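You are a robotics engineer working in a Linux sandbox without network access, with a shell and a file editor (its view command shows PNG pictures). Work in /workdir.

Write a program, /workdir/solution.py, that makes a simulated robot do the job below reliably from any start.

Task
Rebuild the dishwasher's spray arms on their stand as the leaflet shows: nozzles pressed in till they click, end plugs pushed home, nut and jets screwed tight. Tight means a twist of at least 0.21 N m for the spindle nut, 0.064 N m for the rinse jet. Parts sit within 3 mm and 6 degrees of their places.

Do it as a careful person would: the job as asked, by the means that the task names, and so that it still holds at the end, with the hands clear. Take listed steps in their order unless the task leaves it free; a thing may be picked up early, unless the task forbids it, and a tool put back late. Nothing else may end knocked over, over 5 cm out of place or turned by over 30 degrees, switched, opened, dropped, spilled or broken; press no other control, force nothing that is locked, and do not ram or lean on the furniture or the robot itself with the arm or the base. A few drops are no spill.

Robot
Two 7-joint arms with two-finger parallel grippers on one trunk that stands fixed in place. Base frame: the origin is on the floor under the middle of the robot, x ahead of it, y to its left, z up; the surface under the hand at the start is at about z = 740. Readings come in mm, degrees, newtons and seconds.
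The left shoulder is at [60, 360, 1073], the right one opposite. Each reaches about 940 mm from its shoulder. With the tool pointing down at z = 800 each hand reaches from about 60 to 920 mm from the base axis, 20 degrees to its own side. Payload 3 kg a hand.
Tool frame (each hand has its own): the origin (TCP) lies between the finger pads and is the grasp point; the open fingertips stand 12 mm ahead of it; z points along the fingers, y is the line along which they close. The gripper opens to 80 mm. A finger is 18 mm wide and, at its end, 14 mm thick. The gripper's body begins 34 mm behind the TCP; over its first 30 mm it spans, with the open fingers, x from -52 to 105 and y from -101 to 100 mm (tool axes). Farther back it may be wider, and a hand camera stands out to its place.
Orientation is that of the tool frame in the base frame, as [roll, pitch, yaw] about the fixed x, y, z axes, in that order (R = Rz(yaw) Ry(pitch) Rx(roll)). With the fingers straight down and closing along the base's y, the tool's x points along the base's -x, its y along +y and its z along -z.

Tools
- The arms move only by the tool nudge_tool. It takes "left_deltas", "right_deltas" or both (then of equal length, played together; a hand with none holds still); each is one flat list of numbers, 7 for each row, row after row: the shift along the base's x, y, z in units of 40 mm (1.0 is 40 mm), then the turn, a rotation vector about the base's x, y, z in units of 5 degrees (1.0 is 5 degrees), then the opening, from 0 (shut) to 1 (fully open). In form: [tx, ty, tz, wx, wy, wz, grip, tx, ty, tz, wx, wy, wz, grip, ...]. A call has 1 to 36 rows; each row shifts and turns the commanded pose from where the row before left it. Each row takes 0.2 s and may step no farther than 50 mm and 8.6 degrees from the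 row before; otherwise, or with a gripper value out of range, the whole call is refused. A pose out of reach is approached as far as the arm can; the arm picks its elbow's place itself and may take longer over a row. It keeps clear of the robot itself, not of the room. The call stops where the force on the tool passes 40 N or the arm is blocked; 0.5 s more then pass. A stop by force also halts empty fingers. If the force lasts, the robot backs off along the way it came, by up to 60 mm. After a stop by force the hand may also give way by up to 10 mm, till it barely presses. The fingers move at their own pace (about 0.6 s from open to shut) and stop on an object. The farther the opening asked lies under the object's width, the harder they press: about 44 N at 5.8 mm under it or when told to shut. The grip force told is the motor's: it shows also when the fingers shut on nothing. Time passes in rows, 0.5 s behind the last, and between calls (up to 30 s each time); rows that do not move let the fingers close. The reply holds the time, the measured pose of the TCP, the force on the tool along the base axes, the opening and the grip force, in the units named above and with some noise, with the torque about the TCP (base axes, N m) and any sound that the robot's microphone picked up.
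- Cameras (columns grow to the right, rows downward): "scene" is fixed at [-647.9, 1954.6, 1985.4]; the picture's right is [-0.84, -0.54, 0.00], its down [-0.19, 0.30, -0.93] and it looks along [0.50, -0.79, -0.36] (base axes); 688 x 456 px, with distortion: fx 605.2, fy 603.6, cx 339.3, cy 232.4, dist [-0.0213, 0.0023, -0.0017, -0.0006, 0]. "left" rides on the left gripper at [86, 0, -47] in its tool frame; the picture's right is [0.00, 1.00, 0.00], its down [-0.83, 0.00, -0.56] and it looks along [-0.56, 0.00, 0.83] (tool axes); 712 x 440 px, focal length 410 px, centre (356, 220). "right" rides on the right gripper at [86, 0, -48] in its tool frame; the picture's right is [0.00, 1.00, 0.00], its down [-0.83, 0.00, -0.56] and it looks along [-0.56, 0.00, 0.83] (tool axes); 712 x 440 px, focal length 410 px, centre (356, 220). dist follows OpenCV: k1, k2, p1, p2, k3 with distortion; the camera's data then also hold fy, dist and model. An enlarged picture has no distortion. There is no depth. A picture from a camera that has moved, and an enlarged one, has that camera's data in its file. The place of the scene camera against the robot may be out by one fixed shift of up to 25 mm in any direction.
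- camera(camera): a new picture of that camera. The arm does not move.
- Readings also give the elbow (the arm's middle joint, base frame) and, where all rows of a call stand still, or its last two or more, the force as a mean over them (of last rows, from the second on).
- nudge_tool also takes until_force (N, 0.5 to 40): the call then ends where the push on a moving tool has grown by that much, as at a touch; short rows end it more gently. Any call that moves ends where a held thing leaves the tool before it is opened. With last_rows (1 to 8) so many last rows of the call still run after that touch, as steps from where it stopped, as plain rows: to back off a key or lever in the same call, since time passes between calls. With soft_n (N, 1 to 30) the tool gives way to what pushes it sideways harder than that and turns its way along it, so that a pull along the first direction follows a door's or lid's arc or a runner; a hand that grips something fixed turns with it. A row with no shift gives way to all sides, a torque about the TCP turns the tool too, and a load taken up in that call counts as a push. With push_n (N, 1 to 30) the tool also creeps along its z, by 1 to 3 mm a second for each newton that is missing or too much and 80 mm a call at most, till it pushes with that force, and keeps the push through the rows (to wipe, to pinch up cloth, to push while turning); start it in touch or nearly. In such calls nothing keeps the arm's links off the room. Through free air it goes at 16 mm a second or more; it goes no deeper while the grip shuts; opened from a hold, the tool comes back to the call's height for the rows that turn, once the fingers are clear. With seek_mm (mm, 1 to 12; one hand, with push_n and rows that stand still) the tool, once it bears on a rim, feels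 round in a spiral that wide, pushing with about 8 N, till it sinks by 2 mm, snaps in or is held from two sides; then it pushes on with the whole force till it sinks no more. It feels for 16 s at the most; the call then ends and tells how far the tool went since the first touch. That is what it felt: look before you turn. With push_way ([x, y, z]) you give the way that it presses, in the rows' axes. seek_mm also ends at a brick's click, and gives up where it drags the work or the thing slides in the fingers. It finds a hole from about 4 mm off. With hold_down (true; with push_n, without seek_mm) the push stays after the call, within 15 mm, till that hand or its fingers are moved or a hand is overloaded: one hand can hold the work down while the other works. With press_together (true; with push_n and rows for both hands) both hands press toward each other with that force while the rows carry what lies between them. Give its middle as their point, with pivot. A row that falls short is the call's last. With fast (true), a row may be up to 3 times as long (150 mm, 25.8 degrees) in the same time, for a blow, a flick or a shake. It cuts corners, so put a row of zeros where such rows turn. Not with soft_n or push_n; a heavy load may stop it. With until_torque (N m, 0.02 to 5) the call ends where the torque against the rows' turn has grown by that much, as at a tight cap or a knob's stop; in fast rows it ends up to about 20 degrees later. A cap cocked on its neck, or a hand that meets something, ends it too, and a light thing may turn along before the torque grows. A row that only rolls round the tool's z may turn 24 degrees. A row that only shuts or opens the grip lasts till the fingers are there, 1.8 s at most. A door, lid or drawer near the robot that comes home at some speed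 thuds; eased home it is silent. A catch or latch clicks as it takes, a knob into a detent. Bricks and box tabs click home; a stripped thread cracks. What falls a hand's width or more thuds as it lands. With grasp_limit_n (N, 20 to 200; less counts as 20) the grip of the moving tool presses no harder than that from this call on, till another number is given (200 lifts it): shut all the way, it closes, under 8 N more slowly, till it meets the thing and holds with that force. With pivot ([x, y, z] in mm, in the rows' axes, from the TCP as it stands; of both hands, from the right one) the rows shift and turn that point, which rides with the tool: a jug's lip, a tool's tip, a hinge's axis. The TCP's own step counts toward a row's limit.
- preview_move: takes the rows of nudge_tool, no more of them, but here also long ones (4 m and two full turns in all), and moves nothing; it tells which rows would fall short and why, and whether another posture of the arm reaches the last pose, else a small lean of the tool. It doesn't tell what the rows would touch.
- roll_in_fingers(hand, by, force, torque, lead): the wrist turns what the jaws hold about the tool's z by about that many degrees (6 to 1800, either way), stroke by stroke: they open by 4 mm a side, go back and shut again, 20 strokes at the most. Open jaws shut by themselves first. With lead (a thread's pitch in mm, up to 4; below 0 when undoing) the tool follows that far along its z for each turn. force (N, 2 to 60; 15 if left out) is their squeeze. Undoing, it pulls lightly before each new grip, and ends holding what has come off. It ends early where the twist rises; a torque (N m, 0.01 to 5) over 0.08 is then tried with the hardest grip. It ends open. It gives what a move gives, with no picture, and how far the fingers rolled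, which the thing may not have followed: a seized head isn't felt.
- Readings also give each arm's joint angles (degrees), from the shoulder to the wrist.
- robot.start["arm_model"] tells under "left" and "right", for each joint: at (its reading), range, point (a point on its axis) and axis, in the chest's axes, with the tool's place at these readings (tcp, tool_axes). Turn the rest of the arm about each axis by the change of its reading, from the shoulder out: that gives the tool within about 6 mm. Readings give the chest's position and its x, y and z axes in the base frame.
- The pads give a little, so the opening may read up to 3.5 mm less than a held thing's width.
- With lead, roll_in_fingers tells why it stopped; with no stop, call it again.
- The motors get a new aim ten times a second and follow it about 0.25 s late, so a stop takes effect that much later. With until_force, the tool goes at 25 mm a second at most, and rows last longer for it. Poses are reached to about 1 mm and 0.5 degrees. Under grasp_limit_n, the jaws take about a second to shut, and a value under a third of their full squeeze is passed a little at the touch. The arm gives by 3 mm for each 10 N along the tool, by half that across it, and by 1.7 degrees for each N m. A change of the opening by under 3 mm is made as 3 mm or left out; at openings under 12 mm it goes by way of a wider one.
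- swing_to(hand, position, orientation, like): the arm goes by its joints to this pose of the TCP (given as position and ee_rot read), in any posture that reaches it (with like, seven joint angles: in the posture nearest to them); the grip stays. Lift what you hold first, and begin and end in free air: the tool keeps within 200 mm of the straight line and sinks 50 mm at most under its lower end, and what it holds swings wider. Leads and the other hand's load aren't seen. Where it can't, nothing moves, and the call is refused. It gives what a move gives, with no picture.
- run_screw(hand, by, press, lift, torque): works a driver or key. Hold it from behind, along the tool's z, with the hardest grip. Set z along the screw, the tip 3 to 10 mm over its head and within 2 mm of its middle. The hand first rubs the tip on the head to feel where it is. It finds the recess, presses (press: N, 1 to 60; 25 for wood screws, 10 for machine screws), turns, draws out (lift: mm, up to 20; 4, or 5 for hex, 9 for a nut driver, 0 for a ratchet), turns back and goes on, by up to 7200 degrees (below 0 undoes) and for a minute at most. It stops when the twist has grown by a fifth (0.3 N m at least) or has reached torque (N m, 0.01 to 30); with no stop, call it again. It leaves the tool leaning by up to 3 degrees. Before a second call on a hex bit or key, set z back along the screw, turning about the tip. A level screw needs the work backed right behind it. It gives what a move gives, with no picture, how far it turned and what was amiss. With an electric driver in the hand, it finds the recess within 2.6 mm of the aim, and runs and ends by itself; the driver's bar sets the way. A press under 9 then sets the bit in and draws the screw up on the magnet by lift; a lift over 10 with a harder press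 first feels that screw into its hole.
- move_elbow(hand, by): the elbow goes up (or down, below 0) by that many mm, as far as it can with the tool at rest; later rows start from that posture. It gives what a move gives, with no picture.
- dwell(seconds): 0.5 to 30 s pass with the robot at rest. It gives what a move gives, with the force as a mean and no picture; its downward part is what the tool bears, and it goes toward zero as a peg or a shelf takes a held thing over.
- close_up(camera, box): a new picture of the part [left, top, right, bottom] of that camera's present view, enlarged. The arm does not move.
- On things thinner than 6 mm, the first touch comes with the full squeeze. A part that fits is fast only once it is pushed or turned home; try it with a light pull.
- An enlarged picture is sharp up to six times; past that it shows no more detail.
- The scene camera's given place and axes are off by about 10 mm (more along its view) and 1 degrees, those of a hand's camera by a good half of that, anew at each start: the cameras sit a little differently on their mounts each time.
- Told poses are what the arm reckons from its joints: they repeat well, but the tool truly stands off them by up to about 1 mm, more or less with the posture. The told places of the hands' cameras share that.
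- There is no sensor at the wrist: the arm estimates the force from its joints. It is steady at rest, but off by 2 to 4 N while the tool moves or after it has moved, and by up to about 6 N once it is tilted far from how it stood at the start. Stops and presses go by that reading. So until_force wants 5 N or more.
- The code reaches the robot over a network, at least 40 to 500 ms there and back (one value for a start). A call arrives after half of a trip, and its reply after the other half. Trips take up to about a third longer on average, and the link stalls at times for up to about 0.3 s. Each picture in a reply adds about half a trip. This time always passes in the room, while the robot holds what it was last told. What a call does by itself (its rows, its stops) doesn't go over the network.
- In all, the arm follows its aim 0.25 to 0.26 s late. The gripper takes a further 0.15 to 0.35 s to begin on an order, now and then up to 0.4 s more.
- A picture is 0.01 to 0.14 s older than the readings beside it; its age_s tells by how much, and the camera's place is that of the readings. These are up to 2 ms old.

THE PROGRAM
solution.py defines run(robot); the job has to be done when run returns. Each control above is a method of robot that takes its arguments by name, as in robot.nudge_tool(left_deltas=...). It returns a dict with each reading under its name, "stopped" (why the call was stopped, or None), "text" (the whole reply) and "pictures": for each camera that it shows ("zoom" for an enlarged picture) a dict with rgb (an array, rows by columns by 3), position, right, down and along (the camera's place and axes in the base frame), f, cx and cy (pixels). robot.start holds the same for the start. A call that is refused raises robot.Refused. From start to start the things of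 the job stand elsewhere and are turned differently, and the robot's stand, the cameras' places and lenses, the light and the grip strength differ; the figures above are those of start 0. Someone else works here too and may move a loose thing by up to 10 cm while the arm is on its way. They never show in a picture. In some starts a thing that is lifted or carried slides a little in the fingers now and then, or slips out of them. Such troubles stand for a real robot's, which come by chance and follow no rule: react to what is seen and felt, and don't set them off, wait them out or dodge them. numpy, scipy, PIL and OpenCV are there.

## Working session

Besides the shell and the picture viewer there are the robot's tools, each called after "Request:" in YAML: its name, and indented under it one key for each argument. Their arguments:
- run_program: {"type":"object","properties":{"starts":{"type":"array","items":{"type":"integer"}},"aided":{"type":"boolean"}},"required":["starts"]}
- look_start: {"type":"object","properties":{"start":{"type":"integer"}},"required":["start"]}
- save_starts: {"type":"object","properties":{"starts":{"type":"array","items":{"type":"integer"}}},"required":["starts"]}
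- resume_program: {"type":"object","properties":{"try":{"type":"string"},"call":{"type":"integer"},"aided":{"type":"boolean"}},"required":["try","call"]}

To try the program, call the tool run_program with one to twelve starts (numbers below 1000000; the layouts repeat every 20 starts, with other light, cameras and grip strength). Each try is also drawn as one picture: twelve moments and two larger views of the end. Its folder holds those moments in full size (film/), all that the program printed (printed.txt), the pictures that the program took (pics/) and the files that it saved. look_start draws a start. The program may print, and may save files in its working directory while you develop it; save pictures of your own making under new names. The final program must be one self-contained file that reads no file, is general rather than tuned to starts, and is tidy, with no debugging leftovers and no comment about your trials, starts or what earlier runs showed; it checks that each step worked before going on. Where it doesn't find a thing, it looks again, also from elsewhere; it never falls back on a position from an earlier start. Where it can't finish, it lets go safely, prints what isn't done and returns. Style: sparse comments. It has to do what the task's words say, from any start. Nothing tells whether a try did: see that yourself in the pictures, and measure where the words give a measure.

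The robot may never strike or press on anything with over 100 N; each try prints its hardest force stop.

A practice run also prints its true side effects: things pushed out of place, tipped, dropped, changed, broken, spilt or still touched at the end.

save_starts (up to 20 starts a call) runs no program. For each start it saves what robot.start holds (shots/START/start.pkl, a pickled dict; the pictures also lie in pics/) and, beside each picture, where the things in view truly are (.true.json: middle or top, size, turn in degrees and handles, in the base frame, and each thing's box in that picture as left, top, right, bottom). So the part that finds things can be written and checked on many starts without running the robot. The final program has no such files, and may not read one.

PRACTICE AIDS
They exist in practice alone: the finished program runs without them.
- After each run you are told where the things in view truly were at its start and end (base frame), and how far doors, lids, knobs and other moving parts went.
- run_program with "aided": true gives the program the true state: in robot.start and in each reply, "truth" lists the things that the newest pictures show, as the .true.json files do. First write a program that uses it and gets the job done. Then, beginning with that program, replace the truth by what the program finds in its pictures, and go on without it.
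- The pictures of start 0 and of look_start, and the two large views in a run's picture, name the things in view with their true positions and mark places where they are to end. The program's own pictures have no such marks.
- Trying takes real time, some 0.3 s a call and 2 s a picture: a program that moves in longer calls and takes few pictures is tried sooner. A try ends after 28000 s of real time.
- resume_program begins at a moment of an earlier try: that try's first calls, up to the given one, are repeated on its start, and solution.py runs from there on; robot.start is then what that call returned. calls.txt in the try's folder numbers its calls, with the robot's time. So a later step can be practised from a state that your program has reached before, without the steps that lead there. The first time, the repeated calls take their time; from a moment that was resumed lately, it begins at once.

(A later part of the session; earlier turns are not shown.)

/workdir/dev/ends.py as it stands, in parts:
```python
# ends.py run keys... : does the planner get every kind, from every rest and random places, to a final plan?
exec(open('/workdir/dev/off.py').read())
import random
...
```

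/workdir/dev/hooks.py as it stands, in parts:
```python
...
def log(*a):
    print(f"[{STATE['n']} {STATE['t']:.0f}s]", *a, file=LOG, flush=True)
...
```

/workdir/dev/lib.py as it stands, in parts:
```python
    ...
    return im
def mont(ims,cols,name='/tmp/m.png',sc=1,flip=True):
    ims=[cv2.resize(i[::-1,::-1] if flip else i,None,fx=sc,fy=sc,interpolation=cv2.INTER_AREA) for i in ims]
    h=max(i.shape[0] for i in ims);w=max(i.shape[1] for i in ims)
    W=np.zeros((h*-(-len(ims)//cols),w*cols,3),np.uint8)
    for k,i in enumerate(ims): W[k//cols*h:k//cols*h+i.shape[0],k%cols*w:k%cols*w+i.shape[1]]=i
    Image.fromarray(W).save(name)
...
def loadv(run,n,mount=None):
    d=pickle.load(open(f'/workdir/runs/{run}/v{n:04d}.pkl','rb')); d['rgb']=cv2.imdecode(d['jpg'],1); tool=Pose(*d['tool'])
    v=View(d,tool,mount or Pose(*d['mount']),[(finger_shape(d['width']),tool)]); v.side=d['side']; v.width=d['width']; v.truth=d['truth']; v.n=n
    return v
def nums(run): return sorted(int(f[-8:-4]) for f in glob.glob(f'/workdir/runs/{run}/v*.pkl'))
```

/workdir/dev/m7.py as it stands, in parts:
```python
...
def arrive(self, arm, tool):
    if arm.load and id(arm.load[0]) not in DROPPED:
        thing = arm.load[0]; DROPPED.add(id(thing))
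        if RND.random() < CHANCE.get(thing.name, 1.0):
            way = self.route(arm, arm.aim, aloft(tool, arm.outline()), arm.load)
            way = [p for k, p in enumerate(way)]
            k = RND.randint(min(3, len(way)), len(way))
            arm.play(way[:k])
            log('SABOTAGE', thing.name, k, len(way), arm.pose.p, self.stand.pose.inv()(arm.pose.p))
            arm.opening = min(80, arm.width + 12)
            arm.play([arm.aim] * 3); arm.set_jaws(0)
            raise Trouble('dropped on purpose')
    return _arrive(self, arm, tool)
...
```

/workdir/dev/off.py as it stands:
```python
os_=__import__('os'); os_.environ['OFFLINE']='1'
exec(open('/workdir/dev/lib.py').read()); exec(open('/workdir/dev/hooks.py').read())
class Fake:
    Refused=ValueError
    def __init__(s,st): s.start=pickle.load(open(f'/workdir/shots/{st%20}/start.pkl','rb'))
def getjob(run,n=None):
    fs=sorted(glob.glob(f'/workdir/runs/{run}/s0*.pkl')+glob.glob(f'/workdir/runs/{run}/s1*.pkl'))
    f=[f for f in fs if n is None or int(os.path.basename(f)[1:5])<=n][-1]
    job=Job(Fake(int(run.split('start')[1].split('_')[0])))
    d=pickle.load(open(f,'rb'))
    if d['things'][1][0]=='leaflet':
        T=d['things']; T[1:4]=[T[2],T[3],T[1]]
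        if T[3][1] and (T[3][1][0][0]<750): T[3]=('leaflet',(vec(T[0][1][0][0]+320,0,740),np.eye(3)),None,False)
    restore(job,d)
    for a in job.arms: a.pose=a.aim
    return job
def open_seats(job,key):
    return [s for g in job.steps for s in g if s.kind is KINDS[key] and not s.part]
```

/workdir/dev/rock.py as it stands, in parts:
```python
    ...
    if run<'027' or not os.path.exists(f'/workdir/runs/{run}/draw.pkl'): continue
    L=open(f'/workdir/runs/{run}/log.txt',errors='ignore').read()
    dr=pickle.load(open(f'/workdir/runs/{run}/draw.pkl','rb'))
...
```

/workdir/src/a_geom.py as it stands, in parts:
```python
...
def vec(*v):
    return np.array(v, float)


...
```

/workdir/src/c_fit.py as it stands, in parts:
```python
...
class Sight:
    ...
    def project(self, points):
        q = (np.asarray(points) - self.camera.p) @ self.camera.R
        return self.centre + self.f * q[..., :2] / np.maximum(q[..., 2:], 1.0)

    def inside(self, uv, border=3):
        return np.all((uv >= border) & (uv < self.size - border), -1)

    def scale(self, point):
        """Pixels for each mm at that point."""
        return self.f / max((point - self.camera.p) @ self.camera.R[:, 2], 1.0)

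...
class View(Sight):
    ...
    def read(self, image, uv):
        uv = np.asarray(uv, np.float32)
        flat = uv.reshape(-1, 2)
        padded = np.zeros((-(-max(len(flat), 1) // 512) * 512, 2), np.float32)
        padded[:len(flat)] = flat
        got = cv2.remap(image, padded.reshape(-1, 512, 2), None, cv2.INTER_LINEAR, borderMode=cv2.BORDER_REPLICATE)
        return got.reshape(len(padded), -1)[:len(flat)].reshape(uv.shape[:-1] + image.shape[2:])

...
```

Request:
run_program:
  starts: [89,90,91,92,93,94,95,96,97,98,99,100]
  aided: true

```text
start 89: the program ran to its end; ended at 2028 s after 993 calls; force stops 0; side effects: none; picture: runs/045_start89/film.png
truly, at the start (base frame, mm): spray arm stand middle [603.0, -69.0, 793.0], turned -118.0 degrees; bearing bush middle [477.0, -357.0, 769.0], turned -93.0 degrees; steel wash arm middle [595.0, 325.0, 774.0], turned 0.0 degrees; square coupling middle [479.0, -425.0, 775.0], turned -93.0 degrees; steel rinse arm middle [586.0, -496.0, 768.0], turned -93.0 degrees; thrust ring middle [542.0, -361.0, 764.0], turned -93.0 degrees; arm end plug middle [655.0, 211.0, 775.0], turned -94.0 degrees; arm end plug middle [723.0, 211.0, 775.0], turned -94.0 degrees; spindle nut middle [629.0, -425.0, 768.0], turned -93.0 degrees; blue wash nozzle middle [449.0, 126.0, 748.0], turned -9.0 degrees; blue wash nozzle middle [533.0, 127.0, 748.0], turned -165.0 degrees; blue wash nozzle middle [582.0, 126.0, 748.0], turned -76.0 degrees; blue wash nozzle middle [425.0, 279.0, 748.0], turned 4.0 degrees; red wash nozzle middle [485.0, 195.0, 763.0], turned -90.0 degrees; red wash nozzle middle [595.0, 255.0, 763.0], turned -90.0 degrees; rinse jet middle [712.0, -369.0, 765.0], turned -93.0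 degrees
truly, at the end (base frame, mm): spray arm stand middle [603.0, -69.0, 793.0], turned -118.0 degrees; steel wash arm middle [604.0, -69.0, 788.0], turned 62.0 degrees; square coupling middle [604.0, -69.0, 807.0], turned -118.0 degrees; steel rinse arm middle [604.0, -69.0, 820.0], turned -118.0 degrees; thrust ring middle [604.0, -70.0, 832.0], turned 10.0 degrees; arm end plug middle [536.0, -198.0, 782.0], turned -118.0 degrees; arm end plug middle [672.0, 58.0, 782.0], turned 62.0 degrees; spindle nut middle [603.0, -69.0, 844.0], turned 146.0 degrees; blue wash nozzle middle [642.0, 3.0, 795.0], turned 82.0 degrees; blue wash nozzle middle [582.0, -112.0, 795.0], turned -43.0 degrees; blue wash nozzle middle [627.0, -27.0, 796.0], turned 53.0 degrees; blue wash nozzle middle [566.0, -142.0, 795.0], turned -106.0 degrees; red wash nozzle middle [550.0, -172.0, 795.0], turned -55.0 degrees; red wash nozzle middle [658.0, 33.0, 795.0], turned -88.0 degrees; rinse jet middle [684.0, -113.0, 829.0], turned -149.0 degrees; rinse jet middle [523.0, -25.0, 829.0], turned -85.0 degrees
Trying again: dropped on purpose.
Trying again: dropped on purpose.
Trying again: dropped on purpose.
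Trying again: dropped on purpose.
Trying again: dropped on purpose.
Trying again: dropped on purpose.
Trying again: dropped on purpose.
Trying again: the fingers did not close on the thrust ring.
Trying again: dropped on purpose.
Trying again: dropped on purpose.
Trying again: dropped on purpose.
Trying again: dropped on purpose.

start 90: the program ran to its end; ended at 3995 s after 1607 calls; force stops 0; side effects: arm nozzle3 on the floor; picture: runs/045_start90/film.png
truly, at the start (base frame, mm): spray arm stand middle [550.0, 97.0, 793.0], turned 52.0 degrees; bearing bush middle [469.0, -130.0, 769.0], turned -100.0 degrees; steel wash arm middle [592.0, 518.0, 774.0], turned -6.0 degrees; square coupling middle [462.0, -197.0, 775.0], turned -100.0 degrees; steel rinse arm middle [560.0, -280.0, 768.0], turned -100.0 degrees; thrust ring middle [533.0, -141.0, 764.0], turned -100.0 degrees; arm end plug middle [641.0, 398.0, 775.0], turned -100.0 degrees; arm end plug middle [708.0, 392.0, 775.0], turned -100.0 degrees; spindle nut middle [611.0, -215.0, 768.0], turned -100.0 degrees; blue wash nozzle middle [459.0, 317.0, 748.0], turned 128.0 degrees; blue wash nozzle middle [442.0, 273.0, 748.0], turned -167.0 degrees; blue wash nozzle middle [525.0, 394.0, 763.0], turned -96.0 degrees; blue wash nozzle middle [600.0, 319.0, 750.0], turned -177.0 degrees; red wash nozzle middle [499.0, 578.0, 748.0], turned 30.0 degrees; red wash nozzle middle [585.0, 448.0, 763.0], turned -96.0 degrees; rinse jet middle [700.0, -169.0, 765.0], turned -100.0 degrees
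truly, at the end (base frame, mm): spray arm stand middle [550.0, 97.0, 793.0], turned 52.0 degrees; bearing bush middle [550.0, 97.0, 779.0], turned -105.0 degrees; steel wash arm middle [550.0, 96.0, 788.0], turned 52.0 degrees; square coupling middle [462.0, -197.0, 775.0], turned -100.0 degrees; steel rinse arm middle [560.0, -280.0, 768.0], turned -100.0 degrees; thrust ring middle [533.0, -141.0, 764.0], turned -100.0 degrees; arm end plug middle [641.0, 398.0, 775.0], turned 138.0 degrees; arm end plug middle [708.0, 392.0, 775.0], turned 138.0 degrees; spindle nut middle [611.0, -215.0, 768.0], turned -100.0 degrees; blue wash nozzle middle [600.0, 161.0, 796.0], turned -18.0 degrees; blue wash nozzle middle [500.0, 31.0, 796.0], turned -39.0 degrees; blue wash nozzle middle [579.0, 134.0, 795.0], turned -93.0 degrees; blue wash nozzle middle [224.0, -170.0, 9.0], turned 180.0 degrees; red wash nozzle middle [499.0, 578.0, 748.0], turned 30.0 degrees; red wash nozzle middle [585.0, 448.0, 763.0], turned -96.0 degrees; rinse jet middle [700.0, -169.0, 765.0], turned -100.0 degrees
Trying again: dropped on purpose.
Trying again: dropped on purpose.
Trying again: could not find the blue nozzle.
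Trying again: could not find the blue nozzle.
Trying again: could not find the blue nozzle.
Trying again: could not find the blue nozzle.
Trying again: could not find the blue nozzle.
Trying again: could not find the blue nozzle.
Trying again: could not find the blue nozzle.
Trying again: could not find the blue nozzle.
Trying again: could not find the blue nozzle.
Trying again: could not find the blue nozzle.
Trying again: could not find the blue nozzle.
Trying again: could not find the blue nozzle.
Trying again: could not find the blue nozzle.
Trying again: could not find the blue nozzle.
Trying again: could not find the blue nozzle.
Trying again: could not find the blue nozzle.

start 91: the program ran to its end; ended at 2000 s after 838 calls; force stops 0; side effects: none; picture: runs/045_start91/film.png
truly, at the start (base frame, mm): spray arm stand middle [577.0, -27.0, 793.0], turned 29.0 degrees; bearing bush middle [392.0, -244.0, 769.0], turned -92.0 degrees; steel wash arm middle [577.0, 423.0, 774.0], turned -7.0 degrees; square coupling middle [395.0, -312.0, 775.0], turned -92.0 degrees; steel rinse arm middle [503.0, -381.0, 768.0], turned -92.0 degrees; thrust ring middle [457.0, -247.0, 764.0], turned -92.0 degrees; arm end plug middle [623.0, 302.0, 775.0], turned -100.0 degrees; arm end plug middle [691.0, 294.0, 775.0], turned -100.0 degrees; spindle nut middle [545.0, -310.0, 768.0], turned -92.0 degrees; blue wash nozzle middle [460.0, 366.0, 763.0], turned -97.0 degrees; blue wash nozzle middle [543.0, 173.0, 748.0], turned -166.0 degrees; blue wash nozzle middle [391.0, 351.0, 748.0], turned -166.0 degrees; blue wash nozzle middle [562.0, 294.0, 763.0], turned -97.0 degrees; red wash nozzle middle [452.0, 307.0, 763.0], turned -97.0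 degrees; red wash nozzle middle [395.0, 252.0, 748.0], turned -89.0 degrees; rinse jet middle [627.0, -252.0, 765.0], turned -92.0 degrees
truly, at the end (base frame, mm): spray arm stand middle [563.0, -3.0, 793.0], turned 31.0 degrees; steel wash arm middle [563.0, -3.0, 788.0], turned 30.0 degrees; square coupling middle [563.0, -3.0, 807.0], turned -60.0 degrees; steel rinse arm middle [514.0, -149.0, 748.0], turned 89.0 degrees; thrust ring middle [457.0, -247.0, 764.0], turned -92.0 degrees; arm end plug middle [690.0, 71.0, 782.0], turned 28.0 degrees; arm end plug middle [435.0, -78.0, 782.0], turned -147.0 degrees; spindle nut middle [545.0, -310.0, 768.0], turned -92.0 degrees; blue wash nozzle middle [604.0, 21.0, 795.0], turned 70.0 degrees; blue wash nozzle middle [492.0, -44.0, 795.0], turned 39.0 degrees; blue wash nozzle middle [634.0, 38.0, 795.0], turned 157.0 degrees; blue wash nozzle middle [521.0, -27.0, 795.0], turned -114.0 degrees; red wash nozzle middle [663.0, 55.0, 795.0], turned -69.0 degrees; red wash nozzle middle [463.0, -61.0, 796.0], turned 46.0 degrees; rinse jet middle [627.0, -252.0, 765.0], turned -92.0 degrees; rinse jet middle [625.0, -312.0, 765.0], turned -92.0 degrees
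Trying again: dropped on purpose.
Trying again: dropped on purpose.
Trying again: dropped on purpose.
Trying again: dropped on purpose.
Trying again: dropped on purpose.
Trying again: dropped on purpose.
Trying again: dropped on purpose.
Trying again: dropped on purpose.
Trying again: found no way to take the rinse arm.
Trying again: found no way to take the rinse arm.
Trying again: found no way to take the rinse arm.
Trying again: found no way to take the rinse arm.
Trying again: found no way to take the rinse arm.
Trying again: found no way to take the rinse arm.
Trying again: found no way to take the rinse arm.
Trying again: found no way to take the rinse arm.
Trying again: found no way to take the rinse arm.

start 92: the program ran to its end; ended at 289 s after 111 calls; force stops 0; side effects: none; picture: runs/045_start92/film.png
truly, at the start (base frame, mm): spray arm stand middle [515.0, -7.0, 793.0], turned -38.0 degrees; bearing bush middle [404.0, -323.0, 769.0], turned -73.0 degrees; steel wash arm middle [545.0, 375.0, 774.0], turned 0.0 degrees; square coupling middle [428.0, -386.0, 775.0], turned -73.0 degrees; steel rinse arm middle [553.0, -417.0, 768.0], turned -73.0 degrees; thrust ring middle [467.0, -304.0, 764.0], turned -73.0 degrees; arm end plug middle [605.0, 261.0, 775.0], turned -94.0 degrees; arm end plug middle [673.0, 261.0, 775.0], turned -94.0 degrees; spindle nut middle [570.0, -336.0, 768.0], turned -73.0 degrees; blue wash nozzle middle [375.0, 241.0, 748.0], turned -73.0 degrees; blue wash nozzle middle [445.0, 175.0, 748.0], turned -45.0 degrees; blue wash nozzle middle [483.0, 425.0, 748.0], turned 176.0 degrees; blue wash nozzle middle [510.0, 172.0, 748.0], turned 84.0 degrees; red wash nozzle middle [435.0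, 245.0, 763.0], turned -90.0 degrees; red wash nozzle middle [372.0, 294.0, 748.0], turned 23.0 degrees; rinse jet middle [629.0, -255.0, 765.0], turned -73.0 degrees
truly, at the end (base frame, mm): spray arm stand middle [515.0, -7.0, 793.0], turned -38.0 degrees; bearing bush middle [433.0, -262.0, 769.0], turned -72.0 degrees; steel wash arm middle [545.0, 375.0, 774.0], turned 0.0 degrees; square coupling middle [428.0, -386.0, 775.0], turned -73.0 degrees; steel rinse arm middle [553.0, -417.0, 768.0], turned -73.0 degrees; thrust ring middle [467.0, -304.0, 764.0], turned -73.0 degrees; arm end plug middle [605.0, 261.0, 775.0], turned -94.0 degrees; arm end plug middle [673.0, 261.0, 775.0], turned -94.0 degrees; spindle nut middle [570.0, -336.0, 768.0], turned -73.0 degrees; blue wash nozzle middle [375.0, 241.0, 748.0], turned -73.0 degrees; blue wash nozzle middle [445.0, 175.0, 748.0], turned -45.0 degrees; blue wash nozzle middle [483.0, 425.0, 748.0], turned 176.0 degrees; blue wash nozzle middle [510.0, 172.0, 748.0], turned 84.0 degrees; red wash nozzle middle [435.0, 245.0, 763.0], turned -90.0 degrees; red wash nozzle middle [372.0, 294.0, 748.0], turned 23.0 degrees; rinse jet middle [629.0, -255.0, 765.0], turned -73.0 degrees
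Trying again: dropped on purpose.
Trying again: found no way to take the bearing bush.
Trying again: found no way to take the bearing bush.
Trying again: found no way to take the bearing bush.
Trying again: found no way to take the bearing bush.
Trying again: found no way to take the bearing bush.
Trying again: found no way to take the bearing bush.
Trying again: found no way to take the bearing bush.
Trying again: found no way to take the bearing bush.
Trying again: found no way to take the bearing bush.

start 93: the program ran to its end; ended at 4186 s after 1582 calls; force stops 1, the hardest at 40 N; side effects: none; picture: runs/045_start93/film.png
truly, at the start (base frame, mm): spray arm stand middle [605.0, 5.0, 793.0], turned 175.0 degrees; bearing bush middle [530.0, -231.0, 769.0], turned -100.0 degrees; steel wash arm middle [632.0, 319.0, 774.0], turned -4.0 degrees; square coupling middle [523.0, -298.0, 775.0], turned -100.0 degrees; steel rinse arm middle [620.0, -382.0, 768.0], turned -100.0 degrees; thrust ring middle [594.0, -243.0, 764.0], turned -100.0 degrees; arm end plug middle [685.0, 202.0, 775.0], turned -97.0 degrees; arm end plug middle [752.0, 198.0, 775.0], turned -97.0 degrees; spindle nut middle [672.0, -317.0, 768.0], turned -100.0 degrees; blue wash nozzle middle [667.0, 120.0, 748.0], turned -73.0 degrees; blue wash nozzle middle [596.0, 123.0, 748.0], turned -104.0 degrees; red wash nozzle middle [462.0, 234.0, 748.0], turned -175.0 degrees; rinse jet middle [761.0, -272.0, 765.0], turned -100.0 degrees; rinse jet middle [751.0, -331.0, 765.0], turned -100.0 degrees; grey nozzle board middle [627.0, 244.0, 750.0], turned -94.0 degrees; grey draining board middle [633.0, -305.0, 750.0], turned -100.0 degrees
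truly, at the end (base frame, mm): spray arm stand middle [605.0, 5.0, 793.0], turned 175.0 degrees; steel wash arm middle [604.0, 5.0, 788.0], turned -5.0 degrees; square coupling middle [605.0, 5.0, 807.0], turned 175.0 degrees; steel rinse arm middle [566.0, -72.0, 781.0], turned -5.0 degrees; thrust ring middle [594.0, -242.0, 764.0], turned -100.0 degrees; arm end plug middle [750.0, -7.0, 783.0], turned -5.0 degrees; arm end plug middle [460.0, 17.0, 782.0], turned 176.0 degrees; spindle nut middle [672.0, -317.0, 768.0], turned -100.0 degrees; blue wash nozzle middle [523.0, 12.0, 796.0], turned -111.0 degrees; blue wash nozzle middle [556.0, 9.0, 796.0], turned 71.0 degrees; blue wash nozzle middle [686.0, -1.0, 795.0], turned -114.0 degrees; blue wash nozzle middle [652.0, 1.0, 796.0], turned 41.0 degrees; red wash nozzle middle [720.0, -4.0, 796.0], turned -83.0 degrees; red wash nozzle middle [489.0, 15.0, 795.0], turned 160.0 degrees
Trying again: dropped on purpose.
Trying again: dropped on purpose.
Trying again: the left arm did not get through (stopped in row 22 (left hand): the held thing left the tool; the commanded pose is now the measured one).
Trying again: the fingers did not close on the blue nozzle.
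Trying again: the left arm did not get through (stopped in row 11 (left hand): the held thing left the tool; the commanded pose is now the measured one).
Trying again: the blue nozzle is not in its place.
Trying again: dropped on purpose.
Trying again: dropped on purpose.
Trying again: dropped on purpose.
Trying again: dropped on purpose.
Trying again: dropped on purpose.
Trying again: found no way to turn the rinse arm over.
Trying again: found no way to turn the rinse arm over.
Trying again: found no way to turn the rinse arm over.
Trying again: found no way to take the rinse arm.
Trying again: found no way to turn the rinse arm over.
Trying again: found no way to take the rinse arm.
Trying again: found no way to take the rinse arm.
Trying again: found no way to take the rinse arm.
Trying again: found no way to turn the rinse arm over.

start 94: the program ran to its end; ended at 7933 s after 2908 calls; force stops 0; side effects: none; picture: runs/045_start94/film.png
truly, at the start (base frame, mm): spray arm stand middle [638.0, 28.0, 793.0], turned -78.0 degrees; bearing bush middle [523.0, -276.0, 769.0], turned -76.0 degrees; steel wash arm middle [650.0, 402.0, 774.0], turned -5.0 degrees; square coupling middle [544.0, -340.0, 775.0], turned -76.0 degrees; steel rinse arm middle [666.0, -378.0, 768.0], turned -76.0 degrees; thrust ring middle [586.0, -260.0, 764.0], turned -76.0 degrees; arm end plug middle [699.0, 283.0, 775.0], turned -98.0 degrees; arm end plug middle [767.0, 277.0, 775.0], turned -98.0 degrees; spindle nut middle [688.0, -298.0, 768.0], turned -76.0 degrees; blue wash nozzle middle [534.0, 342.0, 763.0], turned -95.0 degrees; blue wash nozzle middle [589.0, 337.0, 763.0], turned -95.0 degrees; blue wash nozzle middle [583.0, 277.0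, 763.0], turned -95.0 degrees; blue wash nozzle middle [638.0, 272.0, 763.0], turned -95.0 degrees; red wash nozzle middle [543.0, 213.0, 748.0], turned -46.0 degrees; red wash nozzle middle [643.0, 332.0, 763.0], turned -95.0 degrees; rinse jet middle [752.0, -221.0, 765.0], turned -76.0 degrees
truly, at the end (base frame, mm): spray arm stand middle [638.0, 28.0, 793.0], turned -78.0 degrees; bearing bush middle [638.0, 27.0, 779.0], turned 93.0 degrees; steel wash arm middle [574.0, 8.0, 760.0], turned -78.0 degrees; square coupling middle [544.0, -340.0, 775.0], turned -76.0 degrees; steel rinse arm middle [666.0, -378.0, 768.0], turned -76.0 degrees; thrust ring middle [586.0, -260.0, 764.0], turned -76.0 degrees; arm end plug middle [699.0, 283.0, 775.0], turned -99.0 degrees; arm end plug middle [767.0, 277.0, 775.0], turned -99.0 degrees; spindle nut middle [688.0, -298.0, 768.0], turned -76.0 degrees; blue wash nozzle middle [534.0, 342.0, 763.0], turned -95.0 degrees; blue wash nozzle middle [589.0, 337.0, 763.0], turned -95.0 degrees; blue wash nozzle middle [583.0, 277.0, 763.0], turned -95.0 degrees; blue wash nozzle middle [638.0, 272.0, 763.0], turned -95.0 degrees; red wash nozzle middle [543.0, 213.0, 748.0], turned -46.0 degrees; red wash nozzle middle [643.0, 332.0, 763.0], turned -95.0 degrees; rinse jet middle [752.0, -221.0, 765.0], turned -76.0 degrees
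Trying again: dropped on purpose.
Trying again: dropped on purpose.
Trying again: found no free grasp on the wash arm.
Trying again: found no free grasp on the wash arm.
Trying again: found no free grasp on the wash arm.
Trying again: found no free grasp on the wash arm.
Trying again: found no free grasp on the wash arm.
Trying again: found no free grasp on the wash arm.
Trying again: found no free grasp on the wash arm.
Trying again: found no free grasp on the wash arm.
Trying again: found no free grasp on the wash arm.

start 95: the program ran to its end; ended at 2087 s after 1057 calls; force stops 0; side effects: none; picture: runs/045_start95/film.png
truly, at the start (base frame, mm): spray arm stand middle [551.0, -64.0, 793.0], turned 11.0 degrees; bearing bush middle [446.0, -330.0, 769.0], turned -81.0 degrees; steel wash arm middle [572.0, 355.0, 774.0], turned 6.0 degrees; square coupling middle [461.0, -395.0, 775.0], turned -81.0 degrees; steel rinse arm middle [580.0, -444.0, 768.0], turned -81.0 degrees; thrust ring middle [510.0, -320.0, 764.0], turned -81.0 degrees; arm end plug middle [644.0, 248.0, 775.0], turned -88.0 degrees; arm end plug middle [711.0, 255.0, 775.0], turned -88.0 degrees; spindle nut middle [608.0, -366.0, 768.0], turned -81.0 degrees; blue wash nozzle middle [543.0, 397.0, 748.0], turned -100.0 degrees; blue wash nozzle middle [408.0, 280.0, 748.0], turned -28.0 degrees; blue wash nozzle middle [455.0, 132.0, 748.0], turned -61.0 degrees; blue wash nozzle middle [586.0, 225.0, 763.0], turned -84.0 degrees; red wash nozzle middle [414.0, 224.0, 748.0], turned 52.0 degrees; red wash nozzle middle [579.0, 285.0, 763.0], turned -84.0 degrees; rinse jet middle [678.0, -294.0, 765.0], turned -81.0 degrees
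truly, at the end (base frame, mm): spray arm stand middle [548.0, -26.0, 793.0], turned 14.0 degrees; steel wash arm middle [548.0, -25.0, 788.0], turned 14.0 degrees; square coupling middle [548.0, -25.0, 807.0], turned -166.0 degrees; steel rinse arm middle [548.0, -26.0, 820.0], turned 14.0 degrees; thrust ring middle [548.0, -26.0, 832.0], turned 173.0 degrees; arm end plug middle [688.0, 11.0, 782.0], turned 14.0 degrees; arm end plug middle [408.0, -60.0, 782.0], turned -165.0 degrees; spindle nut middle [548.0, -26.0, 844.0], turned 75.0 degrees; blue wash nozzle middle [628.0, -5.0, 795.0], turned -165.0 degrees; blue wash nozzle middle [595.0, -13.0, 795.0], turned 31.0 degrees; blue wash nozzle middle [469.0, -45.0, 796.0], turned 28.0 degrees; blue wash nozzle middle [502.0, -37.0, 795.0], turned -98.0 degrees; red wash nozzle middle [661.0, 4.0, 795.0], turned 83.0 degrees; red wash nozzle middle [436.0, -53.0, 795.0], turned -102.0 degrees; rinse jet middle [570.0, -115.0, 829.0], turned -133.0 degrees; rinse jet middle [526.0, 63.0, 829.0], turned -74.0 degrees
Trying again: dropped on purpose.
Trying again: dropped on purpose.
Trying again: dropped on purpose.
Trying again: dropped on purpose.
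Trying again: dropped on purpose.
Trying again: dropped on purpose.
Trying again: dropped on purpose.
Trying again: dropped on purpose.
Trying again: dropped on purpose.
Trying again: dropped on purpose.

start 96: the program ran to its end; ended at 2101 s after 971 calls; force stops 1, the hardest at 40 N; side effects: none; picture: runs/045_start96/film.png
truly, at the start (base frame, mm): spray arm stand middle [446.0, -14.0, 793.0], turned 15.0 degrees; bearing bush middle [341.0, -288.0, 769.0], turned -89.0 degrees; steel wash arm middle [482.0, 413.0, 774.0], turned -5.0 degrees; square coupling middle [348.0, -355.0, 775.0], turned -89.0 degrees; steel rinse arm middle [460.0, -418.0, 768.0], turned -89.0 degrees; thrust ring middle [406.0, -286.0, 764.0], turned -89.0 degrees; arm end plug middle [531.0, 294.0, 775.0], turned -98.0 degrees; arm end plug middle [599.0, 288.0, 775.0], turned -98.0 degrees; blue wash nozzle middle [366.0, 353.0, 763.0], turned -95.0 degrees; blue wash nozzle middle [286.0, 284.0, 748.0], turned 135.0 degrees; blue wash nozzle middle [488.0, 211.0, 748.0], turned -127.0 degrees; red wash nozzle middle [361.0, 293.0, 763.0], turned -95.0 degrees; rinse jet middle [576.0, -282.0, 765.0], turned -89.0 degrees; rinse jet middle [578.0, -342.0, 765.0], turned -89.0 degrees; grey nozzle board middle [475.0, 338.0, 750.0], turned -95.0 degrees; spray arm leaflet middle [767.0, -29.0, 873.0], turned -89.0 degrees
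truly, at the end (base frame, mm): spray arm stand middle [445.0, -14.0, 793.0], turned 15.0 degrees; steel wash arm middle [445.0, -13.0, 788.0], turned 15.0 degrees; square coupling middle [445.0, -14.0, 807.0], turned -75.0 degrees; steel rinse arm middle [445.0, -14.0, 820.0], turned 16.0 degrees; arm end plug middle [305.0, -51.0, 782.0], turned -165.0 degrees; arm end plug middle [585.0, 25.0, 782.0], turned 15.0 degrees; spindle nut middle [445.0, -14.0, 844.0], turned -30.0 degrees; blue wash nozzle middle [491.0, -1.0, 795.0], turned -61.0 degrees; blue wash nozzle middle [524.0, 8.0, 795.0], turned 73.0 degrees; red wash nozzle middle [557.0, 17.0, 795.0], turned -96.0 degrees; rinse jet middle [470.0, -102.0, 829.0], turned -74.0 degrees
Trying again: dropped on purpose.
Trying again: dropped on purpose.
Trying again: dropped on purpose.
Trying again: dropped on purpose.
Trying again: dropped on purpose.
Trying again: dropped on purpose.
Trying again: dropped on purpose.
Trying again: dropped on purpose.

start 97: the program ran to its end; ended at 1828 s after 834 calls; force stops 1, the hardest at 40 N; side effects: none; picture: runs/045_start97/film.png
truly, at the start (base frame, mm): spray arm stand middle [583.0, -64.0, 793.0], turned -21.0 degrees; bearing bush middle [473.0, -360.0, 769.0], turned -92.0 degrees; steel wash arm middle [567.0, 373.0, 774.0], turned -8.0 degrees; square coupling middle [476.0, -427.0, 775.0], turned -92.0 degrees; steel rinse arm middle [584.0, -496.0, 768.0], turned -92.0 degrees; thrust ring middle [538.0, -362.0, 764.0], turned -92.0 degrees; arm end plug middle [611.0, 252.0, 775.0], turned -102.0 degrees; arm end plug middle [679.0, 242.0, 775.0], turned -102.0 degrees; spindle nut middle [626.0, -424.0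, 768.0], turned -92.0 degrees; blue wash nozzle middle [527.0, 175.0, 748.0], turned -124.0 degrees; blue wash nozzle middle [375.0, 224.0, 748.0], turned -164.0 degrees; blue wash nozzle middle [552.0, 420.0, 748.0], turned -124.0 degrees; blue wash nozzle middle [550.0, 244.0, 763.0], turned -98.0 degrees; red wash nozzle middle [495.0, 122.0, 748.0], turned -106.0 degrees; red wash nozzle middle [441.0, 260.0, 763.0], turned 123.0 degrees; rinse jet middle [708.0, -367.0, 765.0], turned -92.0 degrees
truly, at the end (base frame, mm): spray arm stand middle [583.0, -64.0, 793.0], turned -21.0 degrees; steel wash arm middle [583.0, -64.0, 788.0], turned -22.0 degrees; square coupling middle [584.0, -65.0, 807.0], turned -22.0 degrees; steel rinse arm middle [569.0, -425.0, 768.0], turned 121.0 degrees; thrust ring middle [538.0, -362.0, 764.0], turned -92.0 degrees; arm end plug middle [718.0, -118.0, 783.0], turned -22.0 degrees; arm end plug middle [449.0, -11.0, 783.0], turned 158.0 degrees; spindle nut middle [626.0, -424.0, 768.0], turned -91.0 degrees; blue wash nozzle middle [660.0, -95.0, 795.0], turned -110.0 degrees; blue wash nozzle middle [507.0, -35.0, 796.0], turned 84.0 degrees; blue wash nozzle middle [628.0, -82.0, 796.0], turned 39.0 degrees; blue wash nozzle middle [539.0, -47.0, 795.0], turned 172.0 degrees; red wash nozzle middle [476.0, -22.0, 795.0], turned 7.0 degrees; red wash nozzle middle [691.0, -107.0, 796.0], turned 25.0 degrees; rinse jet middle [708.0, -367.0, 765.0], turned -92.0 degrees; rinse jet middle [706.0, -427.0, 765.0], turned -92.0 degrees
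Trying again: dropped on purpose.
Trying again: dropped on purpose.
Trying again: dropped on purpose.
Trying again: dropped on purpose.
Trying again: dropped on purpose.
Trying again: the left arm did not get through (stopped in row 4 (left hand): the force on the tool passed its limit at 40 N (the readings are from after the stop); the commanded pose is now the measured one).
Trying again: dropped on purpose.
Trying again: dropped on purpose.
Trying again: found no way to take the rinse arm.
Trying again: found no way to take the rinse arm.
Trying again: found no way to take the rinse arm.
Trying again: found no way to take the rinse arm.
Trying again: found no way to take the rinse arm.
Trying again: found no way to take the rinse arm.
Trying again: found no way to take the rinse arm.
Trying again: found no way to take the rinse arm.
Trying again: found no way to take the rinse arm.

start 98: the program ran to its end; ended at 1947 s after 542 calls; force stops 0; side effects: none; picture: runs/045_start98/film.png
truly, at the start (base frame, mm): spray arm stand middle [552.0, -31.0, 793.0], turned -107.0 degrees; bearing bush middle [423.0, -362.0, 769.0], turned -83.0 degrees; steel wash arm middle [564.0, 357.0, 774.0], turned -13.0 degrees; square coupling middle [436.0, -428.0, 775.0], turned -83.0 degrees; steel rinse arm middle [554.0, -480.0, 768.0], turned -83.0 degrees; thrust ring middle [487.0, -354.0, 764.0], turned -83.0 degrees; arm end plug middle [597.0, 232.0, 775.0], turned -106.0 degrees; arm end plug middle [663.0, 217.0, 775.0], turned -106.0 degrees; spindle nut middle [584.0, -402.0, 768.0], turned -83.0 degrees; blue wash nozzle middle [441.0, 313.0, 763.0], turned -103.0 degrees; blue wash nozzle middle [495.0, 301.0, 763.0], turned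 -103.0 degrees; blue wash nozzle middle [481.0, 242.0, 763.0], turned -103.0 degrees; blue wash nozzle middle [535.0, 230.0, 763.0], turned -103.0 degrees; red wash nozzle middle [379.0, 304.0, 748.0], turned 2.0 degrees; red wash nozzle middle [548.0, 289.0, 763.0], turned -103.0 degrees; rinse jet middle [656.0, -332.0, 765.0], turned -83.0 degrees
truly, at the end (base frame, mm): spray arm stand middle [552.0, -31.0, 793.0], turned -107.0 degrees; bearing bush middle [507.0, -165.0, 755.0], turned 57.0 degrees; steel wash arm middle [564.0, 357.0, 774.0], turned -13.0 degrees; square coupling middle [436.0, -428.0, 775.0], turned -83.0 degrees; steel rinse arm middle [554.0, -480.0, 768.0], turned -83.0 degrees; thrust ring middle [487.0, -354.0, 764.0], turned -83.0 degrees; arm end plug middle [597.0, 232.0, 775.0], turned -106.0 degrees; arm end plug middle [663.0, 217.0, 775.0], turned -106.0 degrees; spindle nut middle [584.0, -402.0, 768.0], turned -83.0 degrees; blue wash nozzle middle [441.0, 313.0, 763.0], turned -103.0 degrees; blue wash nozzle middle [495.0, 301.0, 763.0], turned -103.0 degrees; blue wash nozzle middle [481.0, 242.0, 763.0], turned -103.0 degrees; blue wash nozzle middle [535.0, 230.0, 763.0], turned -103.0 degrees; red wash nozzle middle [379.0, 304.0, 748.0], turned 2.0 degrees; red wash nozzle middle [548.0, 289.0, 763.0], turned -103.0 degrees; rinse jet middle [656.0, -332.0, 765.0], turned -83.0 degrees
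Trying again: dropped on purpose.
Trying again: found no free grasp on the bearing bush.
Trying again: found no free grasp on the bearing bush.
Trying again: found no free grasp on the bearing bush.
Trying again: found no free grasp on the bearing bush.
Trying again: found no free grasp on the bearing bush.
Trying again: the fingers did not close on the bearing bush.
Trying again: found no free grasp on the bearing bush.
Trying again: found no free grasp on the bearing bush.
Trying again: found no free grasp on the bearing bush.

start 99: the program ran to its end; ended at 2710 s after 1337 calls; force stops 0; side effects: none; picture: runs/045_start99/film.png
truly, at the start (base frame, mm): spray arm stand middle [487.0, -52.0, 793.0], turned 17.0 degrees; bearing bush middle [402.0, -374.0, 769.0], turned -100.0 degrees; steel wash arm middle [495.0, 275.0, 774.0], turned 0.0 degrees; square coupling middle [395.0, -441.0, 775.0], turned -100.0 degrees; steel rinse arm middle [492.0, -525.0, 768.0], turned -100.0 degrees; thrust ring middle [466.0, -386.0, 764.0], turned -100.0 degrees; arm end plug middle [555.0, 161.0, 775.0], turned -94.0 degrees; arm end plug middle [623.0, 161.0, 775.0], turned -94.0 degrees; spindle nut middle [544.0, -460.0, 768.0], turned -100.0 degrees; blue wash nozzle middle [328.0, 140.0, 748.0], turned 145.0 degrees; blue wash nozzle middle [523.0, 326.0, 748.0], turned -110.0 degrees; blue wash nozzle middle [482.0, 54.0, 748.0], turned 76.0 degrees; blue wash nozzle middle [495.0, 145.0, 763.0], turned -90.0 degrees; red wash nozzle middle [338.0, 77.0, 748.0], turned -58.0 degrees; red wash nozzle middle [428.0, 318.0, 748.0], turned 91.0 degrees; rinse jet middle [633.0, -415.0, 765.0], turned -100.0 degrees
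truly, at the end (base frame, mm): spray arm stand middle [486.0, -52.0, 793.0], turned 17.0 degrees; bearing bush middle [486.0, -52.0, 779.0], turned -163.0 degrees; steel wash arm middle [487.0, -52.0, 788.0], turned 17.0 degrees; square coupling middle [487.0, -52.0, 807.0], turned -73.0 degrees; steel rinse arm middle [486.0, -52.0, 820.0], turned -163.0 degrees; thrust ring middle [487.0, -51.0, 832.0], turned 98.0 degrees; arm end plug middle [626.0, -10.0, 782.0], turned 17.0 degrees; arm end plug middle [348.0, -93.0, 782.0], turned -164.0 degrees; spindle nut middle [486.0, -52.0, 844.0], turned -113.0 degrees; blue wash nozzle middle [565.0, -28.0, 795.0], turned 54.0 degrees; blue wash nozzle middle [533.0, -38.0, 795.0], turned 65.0 degrees; blue wash nozzle middle [408.0, -76.0, 795.0], turned 122.0 degrees; blue wash nozzle middle [441.0, -66.0, 795.0], turned -89.0 degrees; red wash nozzle middle [376.0, -85.0, 795.0], turned -91.0 degrees; red wash nozzle middle [598.0, -18.0, 795.0], turned -103.0 degrees; rinse jet middle [460.0, 36.0, 829.0], turned -14.0 degrees
Trying again: dropped on purpose.
Trying again: dropped on purpose.
Trying again: dropped on purpose.
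Trying again: dropped on purpose.
Trying again: dropped on purpose.
Trying again: dropped on purpose.
Trying again: dropped on purpose.
Trying again: dropped on purpose.
Trying again: dropped on purpose.
Trying again: dropped on purpose.
Trying again: dropped on purpose.
Trying again: dropped on purpose.
Trying again: found no way to take the rinse jet.
Trying again: dropped on purpose.
Trying again: found no free grasp on the rinse jet.
Trying again: found no way to take the rinse jet.
Trying again: found no way to take the rinse jet.
Trying again: found no way to take the rinse jet.
Trying again: found no way to take the rinse jet.
Trying again: found no way to take the rinse jet.
Trying again: found no free grasp on the rinse jet.
Trying again: found no free grasp on the rinse jet.
Trying again: found no way to take the rinse jet.

start 100: the program ran to its end; ended at 4238 s after 1395 calls; force stops 0; side effects: none; picture: runs/045_start100/film.png
truly, at the start (base frame, mm): spray arm stand middle [547.0, -85.0, 793.0], turned -95.0 degrees; bearing bush middle [470.0, -304.0, 769.0], turned -97.0 degrees; steel wash arm middle [595.0, 325.0, 774.0], turned 0.0 degrees; square coupling middle [467.0, -371.0, 775.0], turned -97.0 degrees; steel rinse arm middle [569.0, -449.0, 768.0], turned -97.0 degrees; thrust ring middle [534.0, -312.0, 764.0], turned -97.0 degrees; arm end plug middle [655.0, 211.0, 775.0], turned -94.0 degrees; arm end plug middle [723.0, 211.0, 775.0], turned -94.0 degrees; spindle nut middle [617.0, -381.0, 768.0], turned -97.0 degrees; blue wash nozzle middle [426.0, 216.0, 748.0], turned 171.0 degrees; blue wash nozzle middle [595.0, 195.0, 763.0], turned -90.0 degrees; red wash nozzle middle [661.0, 383.0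, 748.0], turned 127.0 degrees; rinse jet middle [703.0, -331.0, 765.0], turned -97.0 degrees; rinse jet middle [696.0, -391.0, 765.0], turned -97.0 degrees; grey nozzle board middle [595.0, 250.0, 750.0], turned -90.0 degrees; grey draining board middle [577.0, -372.0, 750.0], turned -97.0 degrees
truly, at the end (base frame, mm): spray arm stand middle [547.0, -85.0, 793.0], turned -95.0 degrees; bearing bush middle [546.0, -85.0, 779.0], turned 168.0 degrees; steel wash arm middle [550.0, 162.0, 781.0], turned -36.0 degrees; square coupling middle [467.0, -371.0, 775.0], turned -97.0 degrees; steel rinse arm middle [569.0, -449.0, 768.0], turned -97.0 degrees; thrust ring middle [534.0, -312.0, 764.0], turned -97.0 degrees; arm end plug middle [655.0, 211.0, 775.0], turned 66.0 degrees; spindle nut middle [617.0, -381.0, 768.0], turned -97.0 degrees; blue wash nozzle middle [426.0, 216.0, 748.0], turned 171.0 degrees; blue wash nozzle middle [500.0, 119.0, 749.0], turned -54.0 degrees; blue wash nozzle middle [541.0, 195.0, 764.0], turned -91.0 degrees; blue wash nozzle middle [595.0, 195.0, 763.0], turned -90.0 degrees; red wash nozzle middle [485.0, 195.0, 764.0], turned -90.0 degrees; red wash nozzle middle [661.0, 383.0, 748.0], turned 127.0 degrees
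Trying again: dropped on purpose.
Trying again: dropped on purpose.
Trying again: could not find the wash arm.
Trying again: found no way to take the wash arm.
Trying again: found no way to take the wash arm.
Trying again: could not find the wash arm.
Trying again: could not find the wash arm.
Trying again: could not find the wash arm.
Trying again: could not find the wash arm.
Trying again: could not find the wash arm.
Trying again: could not find the wash arm.
```

```bash
cd /workdir; cat > /tmp/t.py <<'EOF'
exec(open('/workdir/dev/off.py').read())
ims=[]
for st,name,tn in ((91,'rinse arm','rinse arm'),(97,'rinse arm','rinse arm'),(93,'rinse arm','rinse arm'),(94,'wash arm','wash arm'),(100,'wash arm','wash arm'),(92,'bearing bush','bush'),(98,'bearing bush','bush'),(99,'rinse jet','jet')):
    run=f'045_start{st}'; L=open(f'runs/{run}/log.txt',errors='ignore').read().split('\n')
    k=max(i for i,l in enumerate(L) if 'SABOTAGE' in l); print('==',st,L[k][:150])
    fl=[l[:130] for l in L[k:] if 'found '+name in l]; print('   ',len(fl),*fl[:2],*fl[-1:],sep='\n    ')
    n0=int(L[k][1:].split()[0]); best=None
    for n in nums(run):
        if n<=n0 or n>n0+260: continue
        V=loadv(run,n); T=[t for t in V.truth or [] if tn in t['name'] and t['centre'][2]<825]
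        if not T: continue
        c=vec(*T[0]['centre']); uv=V.project(c)
        s=V.scale(c)*V.inside(uv,60 if 'arm' not in name else 120)*(V.f<411)
        if best is None or s>best[0]: best=(s,n,V,T[0])
    s,n,V,T=best; print('    truth',n,T['centre'],T['yaw'],T['tilt'])
    im=V.rgb.copy(); cv2.putText(im,f'{st}:{n}',(5,25),0,.8,(255,0,0),2); ims.append(im)
cv2.imwrite('/tmp/m.png',np.vstack([np.hstack(ims[i:i+2]) for i in (0,2,4,6)])[...,::-1])
EOF
python3 /tmp/t.py
```

```text
== 91 [775 1739s] SABOTAGE rinse arm 11 14 [ 531.5 -149.1  889.5] [-97.79 -86.12 149.49]
   
    11
    [781 1751s] found rinse arm [ 479.9 -192.3  775.9] z[-0.04 -1.    0.  ] yaw -2.1 0.63
    [787 1787s] found rinse arm [ 515.8 -145.9  756. ] z[-0. -0. -1.] yaw -1.7 0.56
    [836 1982s] found rinse arm [ 514.2 -149.9  756. ] z[-0. -0. -1.] yaw -0.8 0.71
    truth 783 [515.0, -144.0, 754.0] 89.0 161
== 97 [785 1600s] SABOTAGE rinse arm 6 16 [ 577.1 -421.7  888.6] [-122.83  335.04  148.88]
   
    9
    [791 1610s] found rinse arm [ 568.2 -425.1  776. ] z[ 0. -0. -1.] yaw 31.5 0.58
    [797 1635s] found rinse arm [ 568.  -424.9  776. ] z[ 0. -0. -1.] yaw 31.5 0.69
    [832 1813s] found rinse arm [ 568.1 -424.9  776. ] z[ 0. -0. -1.] yaw 31.5 0.69
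    truth 791 [569.0, -425.0, 768.0] 121.0 180
== 93 [989 1988s] SABOTAGE rinse arm 17 18 [567.7 -17.6 888.6] [ 34.14  26.43 148.54]
   
    16
    [1072 2243s] found rinse arm [637.1  12.5 807.8] z[0.08 1.   0.  ] yaw 175.4 0.48
    [1107 2391s] found rinse arm [581.   17.4 807.9] z[0.09 1.   0.  ] yaw 175.1 0.54
    [1580 4168s] found rinse arm [593.3  58.7 765.9] z[-0.07 -1.    0.  ] yaw -4.2 0.55
    truth 1076 [566.0, -72.0, 781.0] -5.0 18
== 94 [119 262s] SABOTAGE wash arm 16 16 [587.4 -21.6 891.4] [-37.68  59.65 152.  ]
   
    59
    [201 478s] found wash arm [574.5  10.  740. ] z[0. 0. 1.] yaw 102.3 0.48
    [283 709s] found wash arm [574.4  10.  740. ] z[0. 0. 1.] yaw 102.2 0.47
    [2904 7920s] found wash arm [570.3   9.1 750. ] z[0. 0. 1.] yaw 102.2 0.55
    truth 314 [574.0, 8.0, 760.0] -78.0 24
== 100 [112 221s] SABOTAGE wash arm 9 18 [577.5 167.7 889.6] [253.    -8.22 149.48]
   
    8
    [273 723s] found wash arm [ 558.3 -455.7  760. ] z[0. 0. 1.] yaw 173.5 0.42
    [355 974s] found wash arm [365.2 130.8 758. ] z[ 1. -0.  0.] yaw 89.8 0.42
    [1234 3684s] found wash arm [365.2 127.5 758. ] z[1. 0. 0.] yaw 90.0 0.42
    truth 362 [550.0, 162.0, 781.0] -36.0 16
== 92 [60 156s] SABOTAGE bearing bush 6 14 [ 436.7 -265.   895.5] [-98.06 250.45 155.82]
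   
    9
    [68 172s] found bearing bush [ 434.2 -261.5  758. ] z[ 0. -0. -1.] yaw 0.0 0.79
    [74 187s] found bearing bush [ 434.6 -261.4  758. ] z[ 0. -0. -1.] yaw 7.5 0.77
    [109 279s] found bearing bush [ 434.3 -261.4  758. ] z[ 0. -0. -1.] yaw 7.5 0.78
    truth 97 [433.0, -262.0, 769.0] -72.0 0
== 98 [55 139s] SABOTAGE bearing bush 11 14 [ 543.8 -131.7  894.4] [-99.74 -20.43 154.52]
   
    57
    [63 154s] found bearing bush [ 506.4 -161.8  758. ] z[ 0. -0. -1.] yaw 7.5 0.71
    [69 186s] found bearing bush [ 506.7 -164.9  756. ] z[-0.26  0.85 -0.45] yaw -73.4 0.7
    [536 1918s] found bearing bush [ 507.6 -165.7  756. ] z[-0.4   0.8  -0.45] yaw -63.6 0.64
    truth 305 [506.0, -164.0, 755.0] 69.0 25
== 99 [1028 2038s] SABOTAGE rinse jet 11 14 [ 528.4 -174.8  883.9] [   5.38 -129.41  143.79]
   
    35
    [1036 2051s] found rinse jet [ 516.3 -170.7  747.3] z[-0.71  0.7   0.  ] yaw 135.2 0.82
    [1123 2284s] found rinse jet [ 587.6 -339.3  745.9] z[-0.81 -0.01  0.59] yaw -179.6 0.67
    [1335 2703s] found rinse jet [ 586.3 -340.4  747.3] z[-0.99 -0.13  0.  ] yaw -172.3 0.65
    truth 1042 [512.0, -167.0, 747.0] -136.0 90
```

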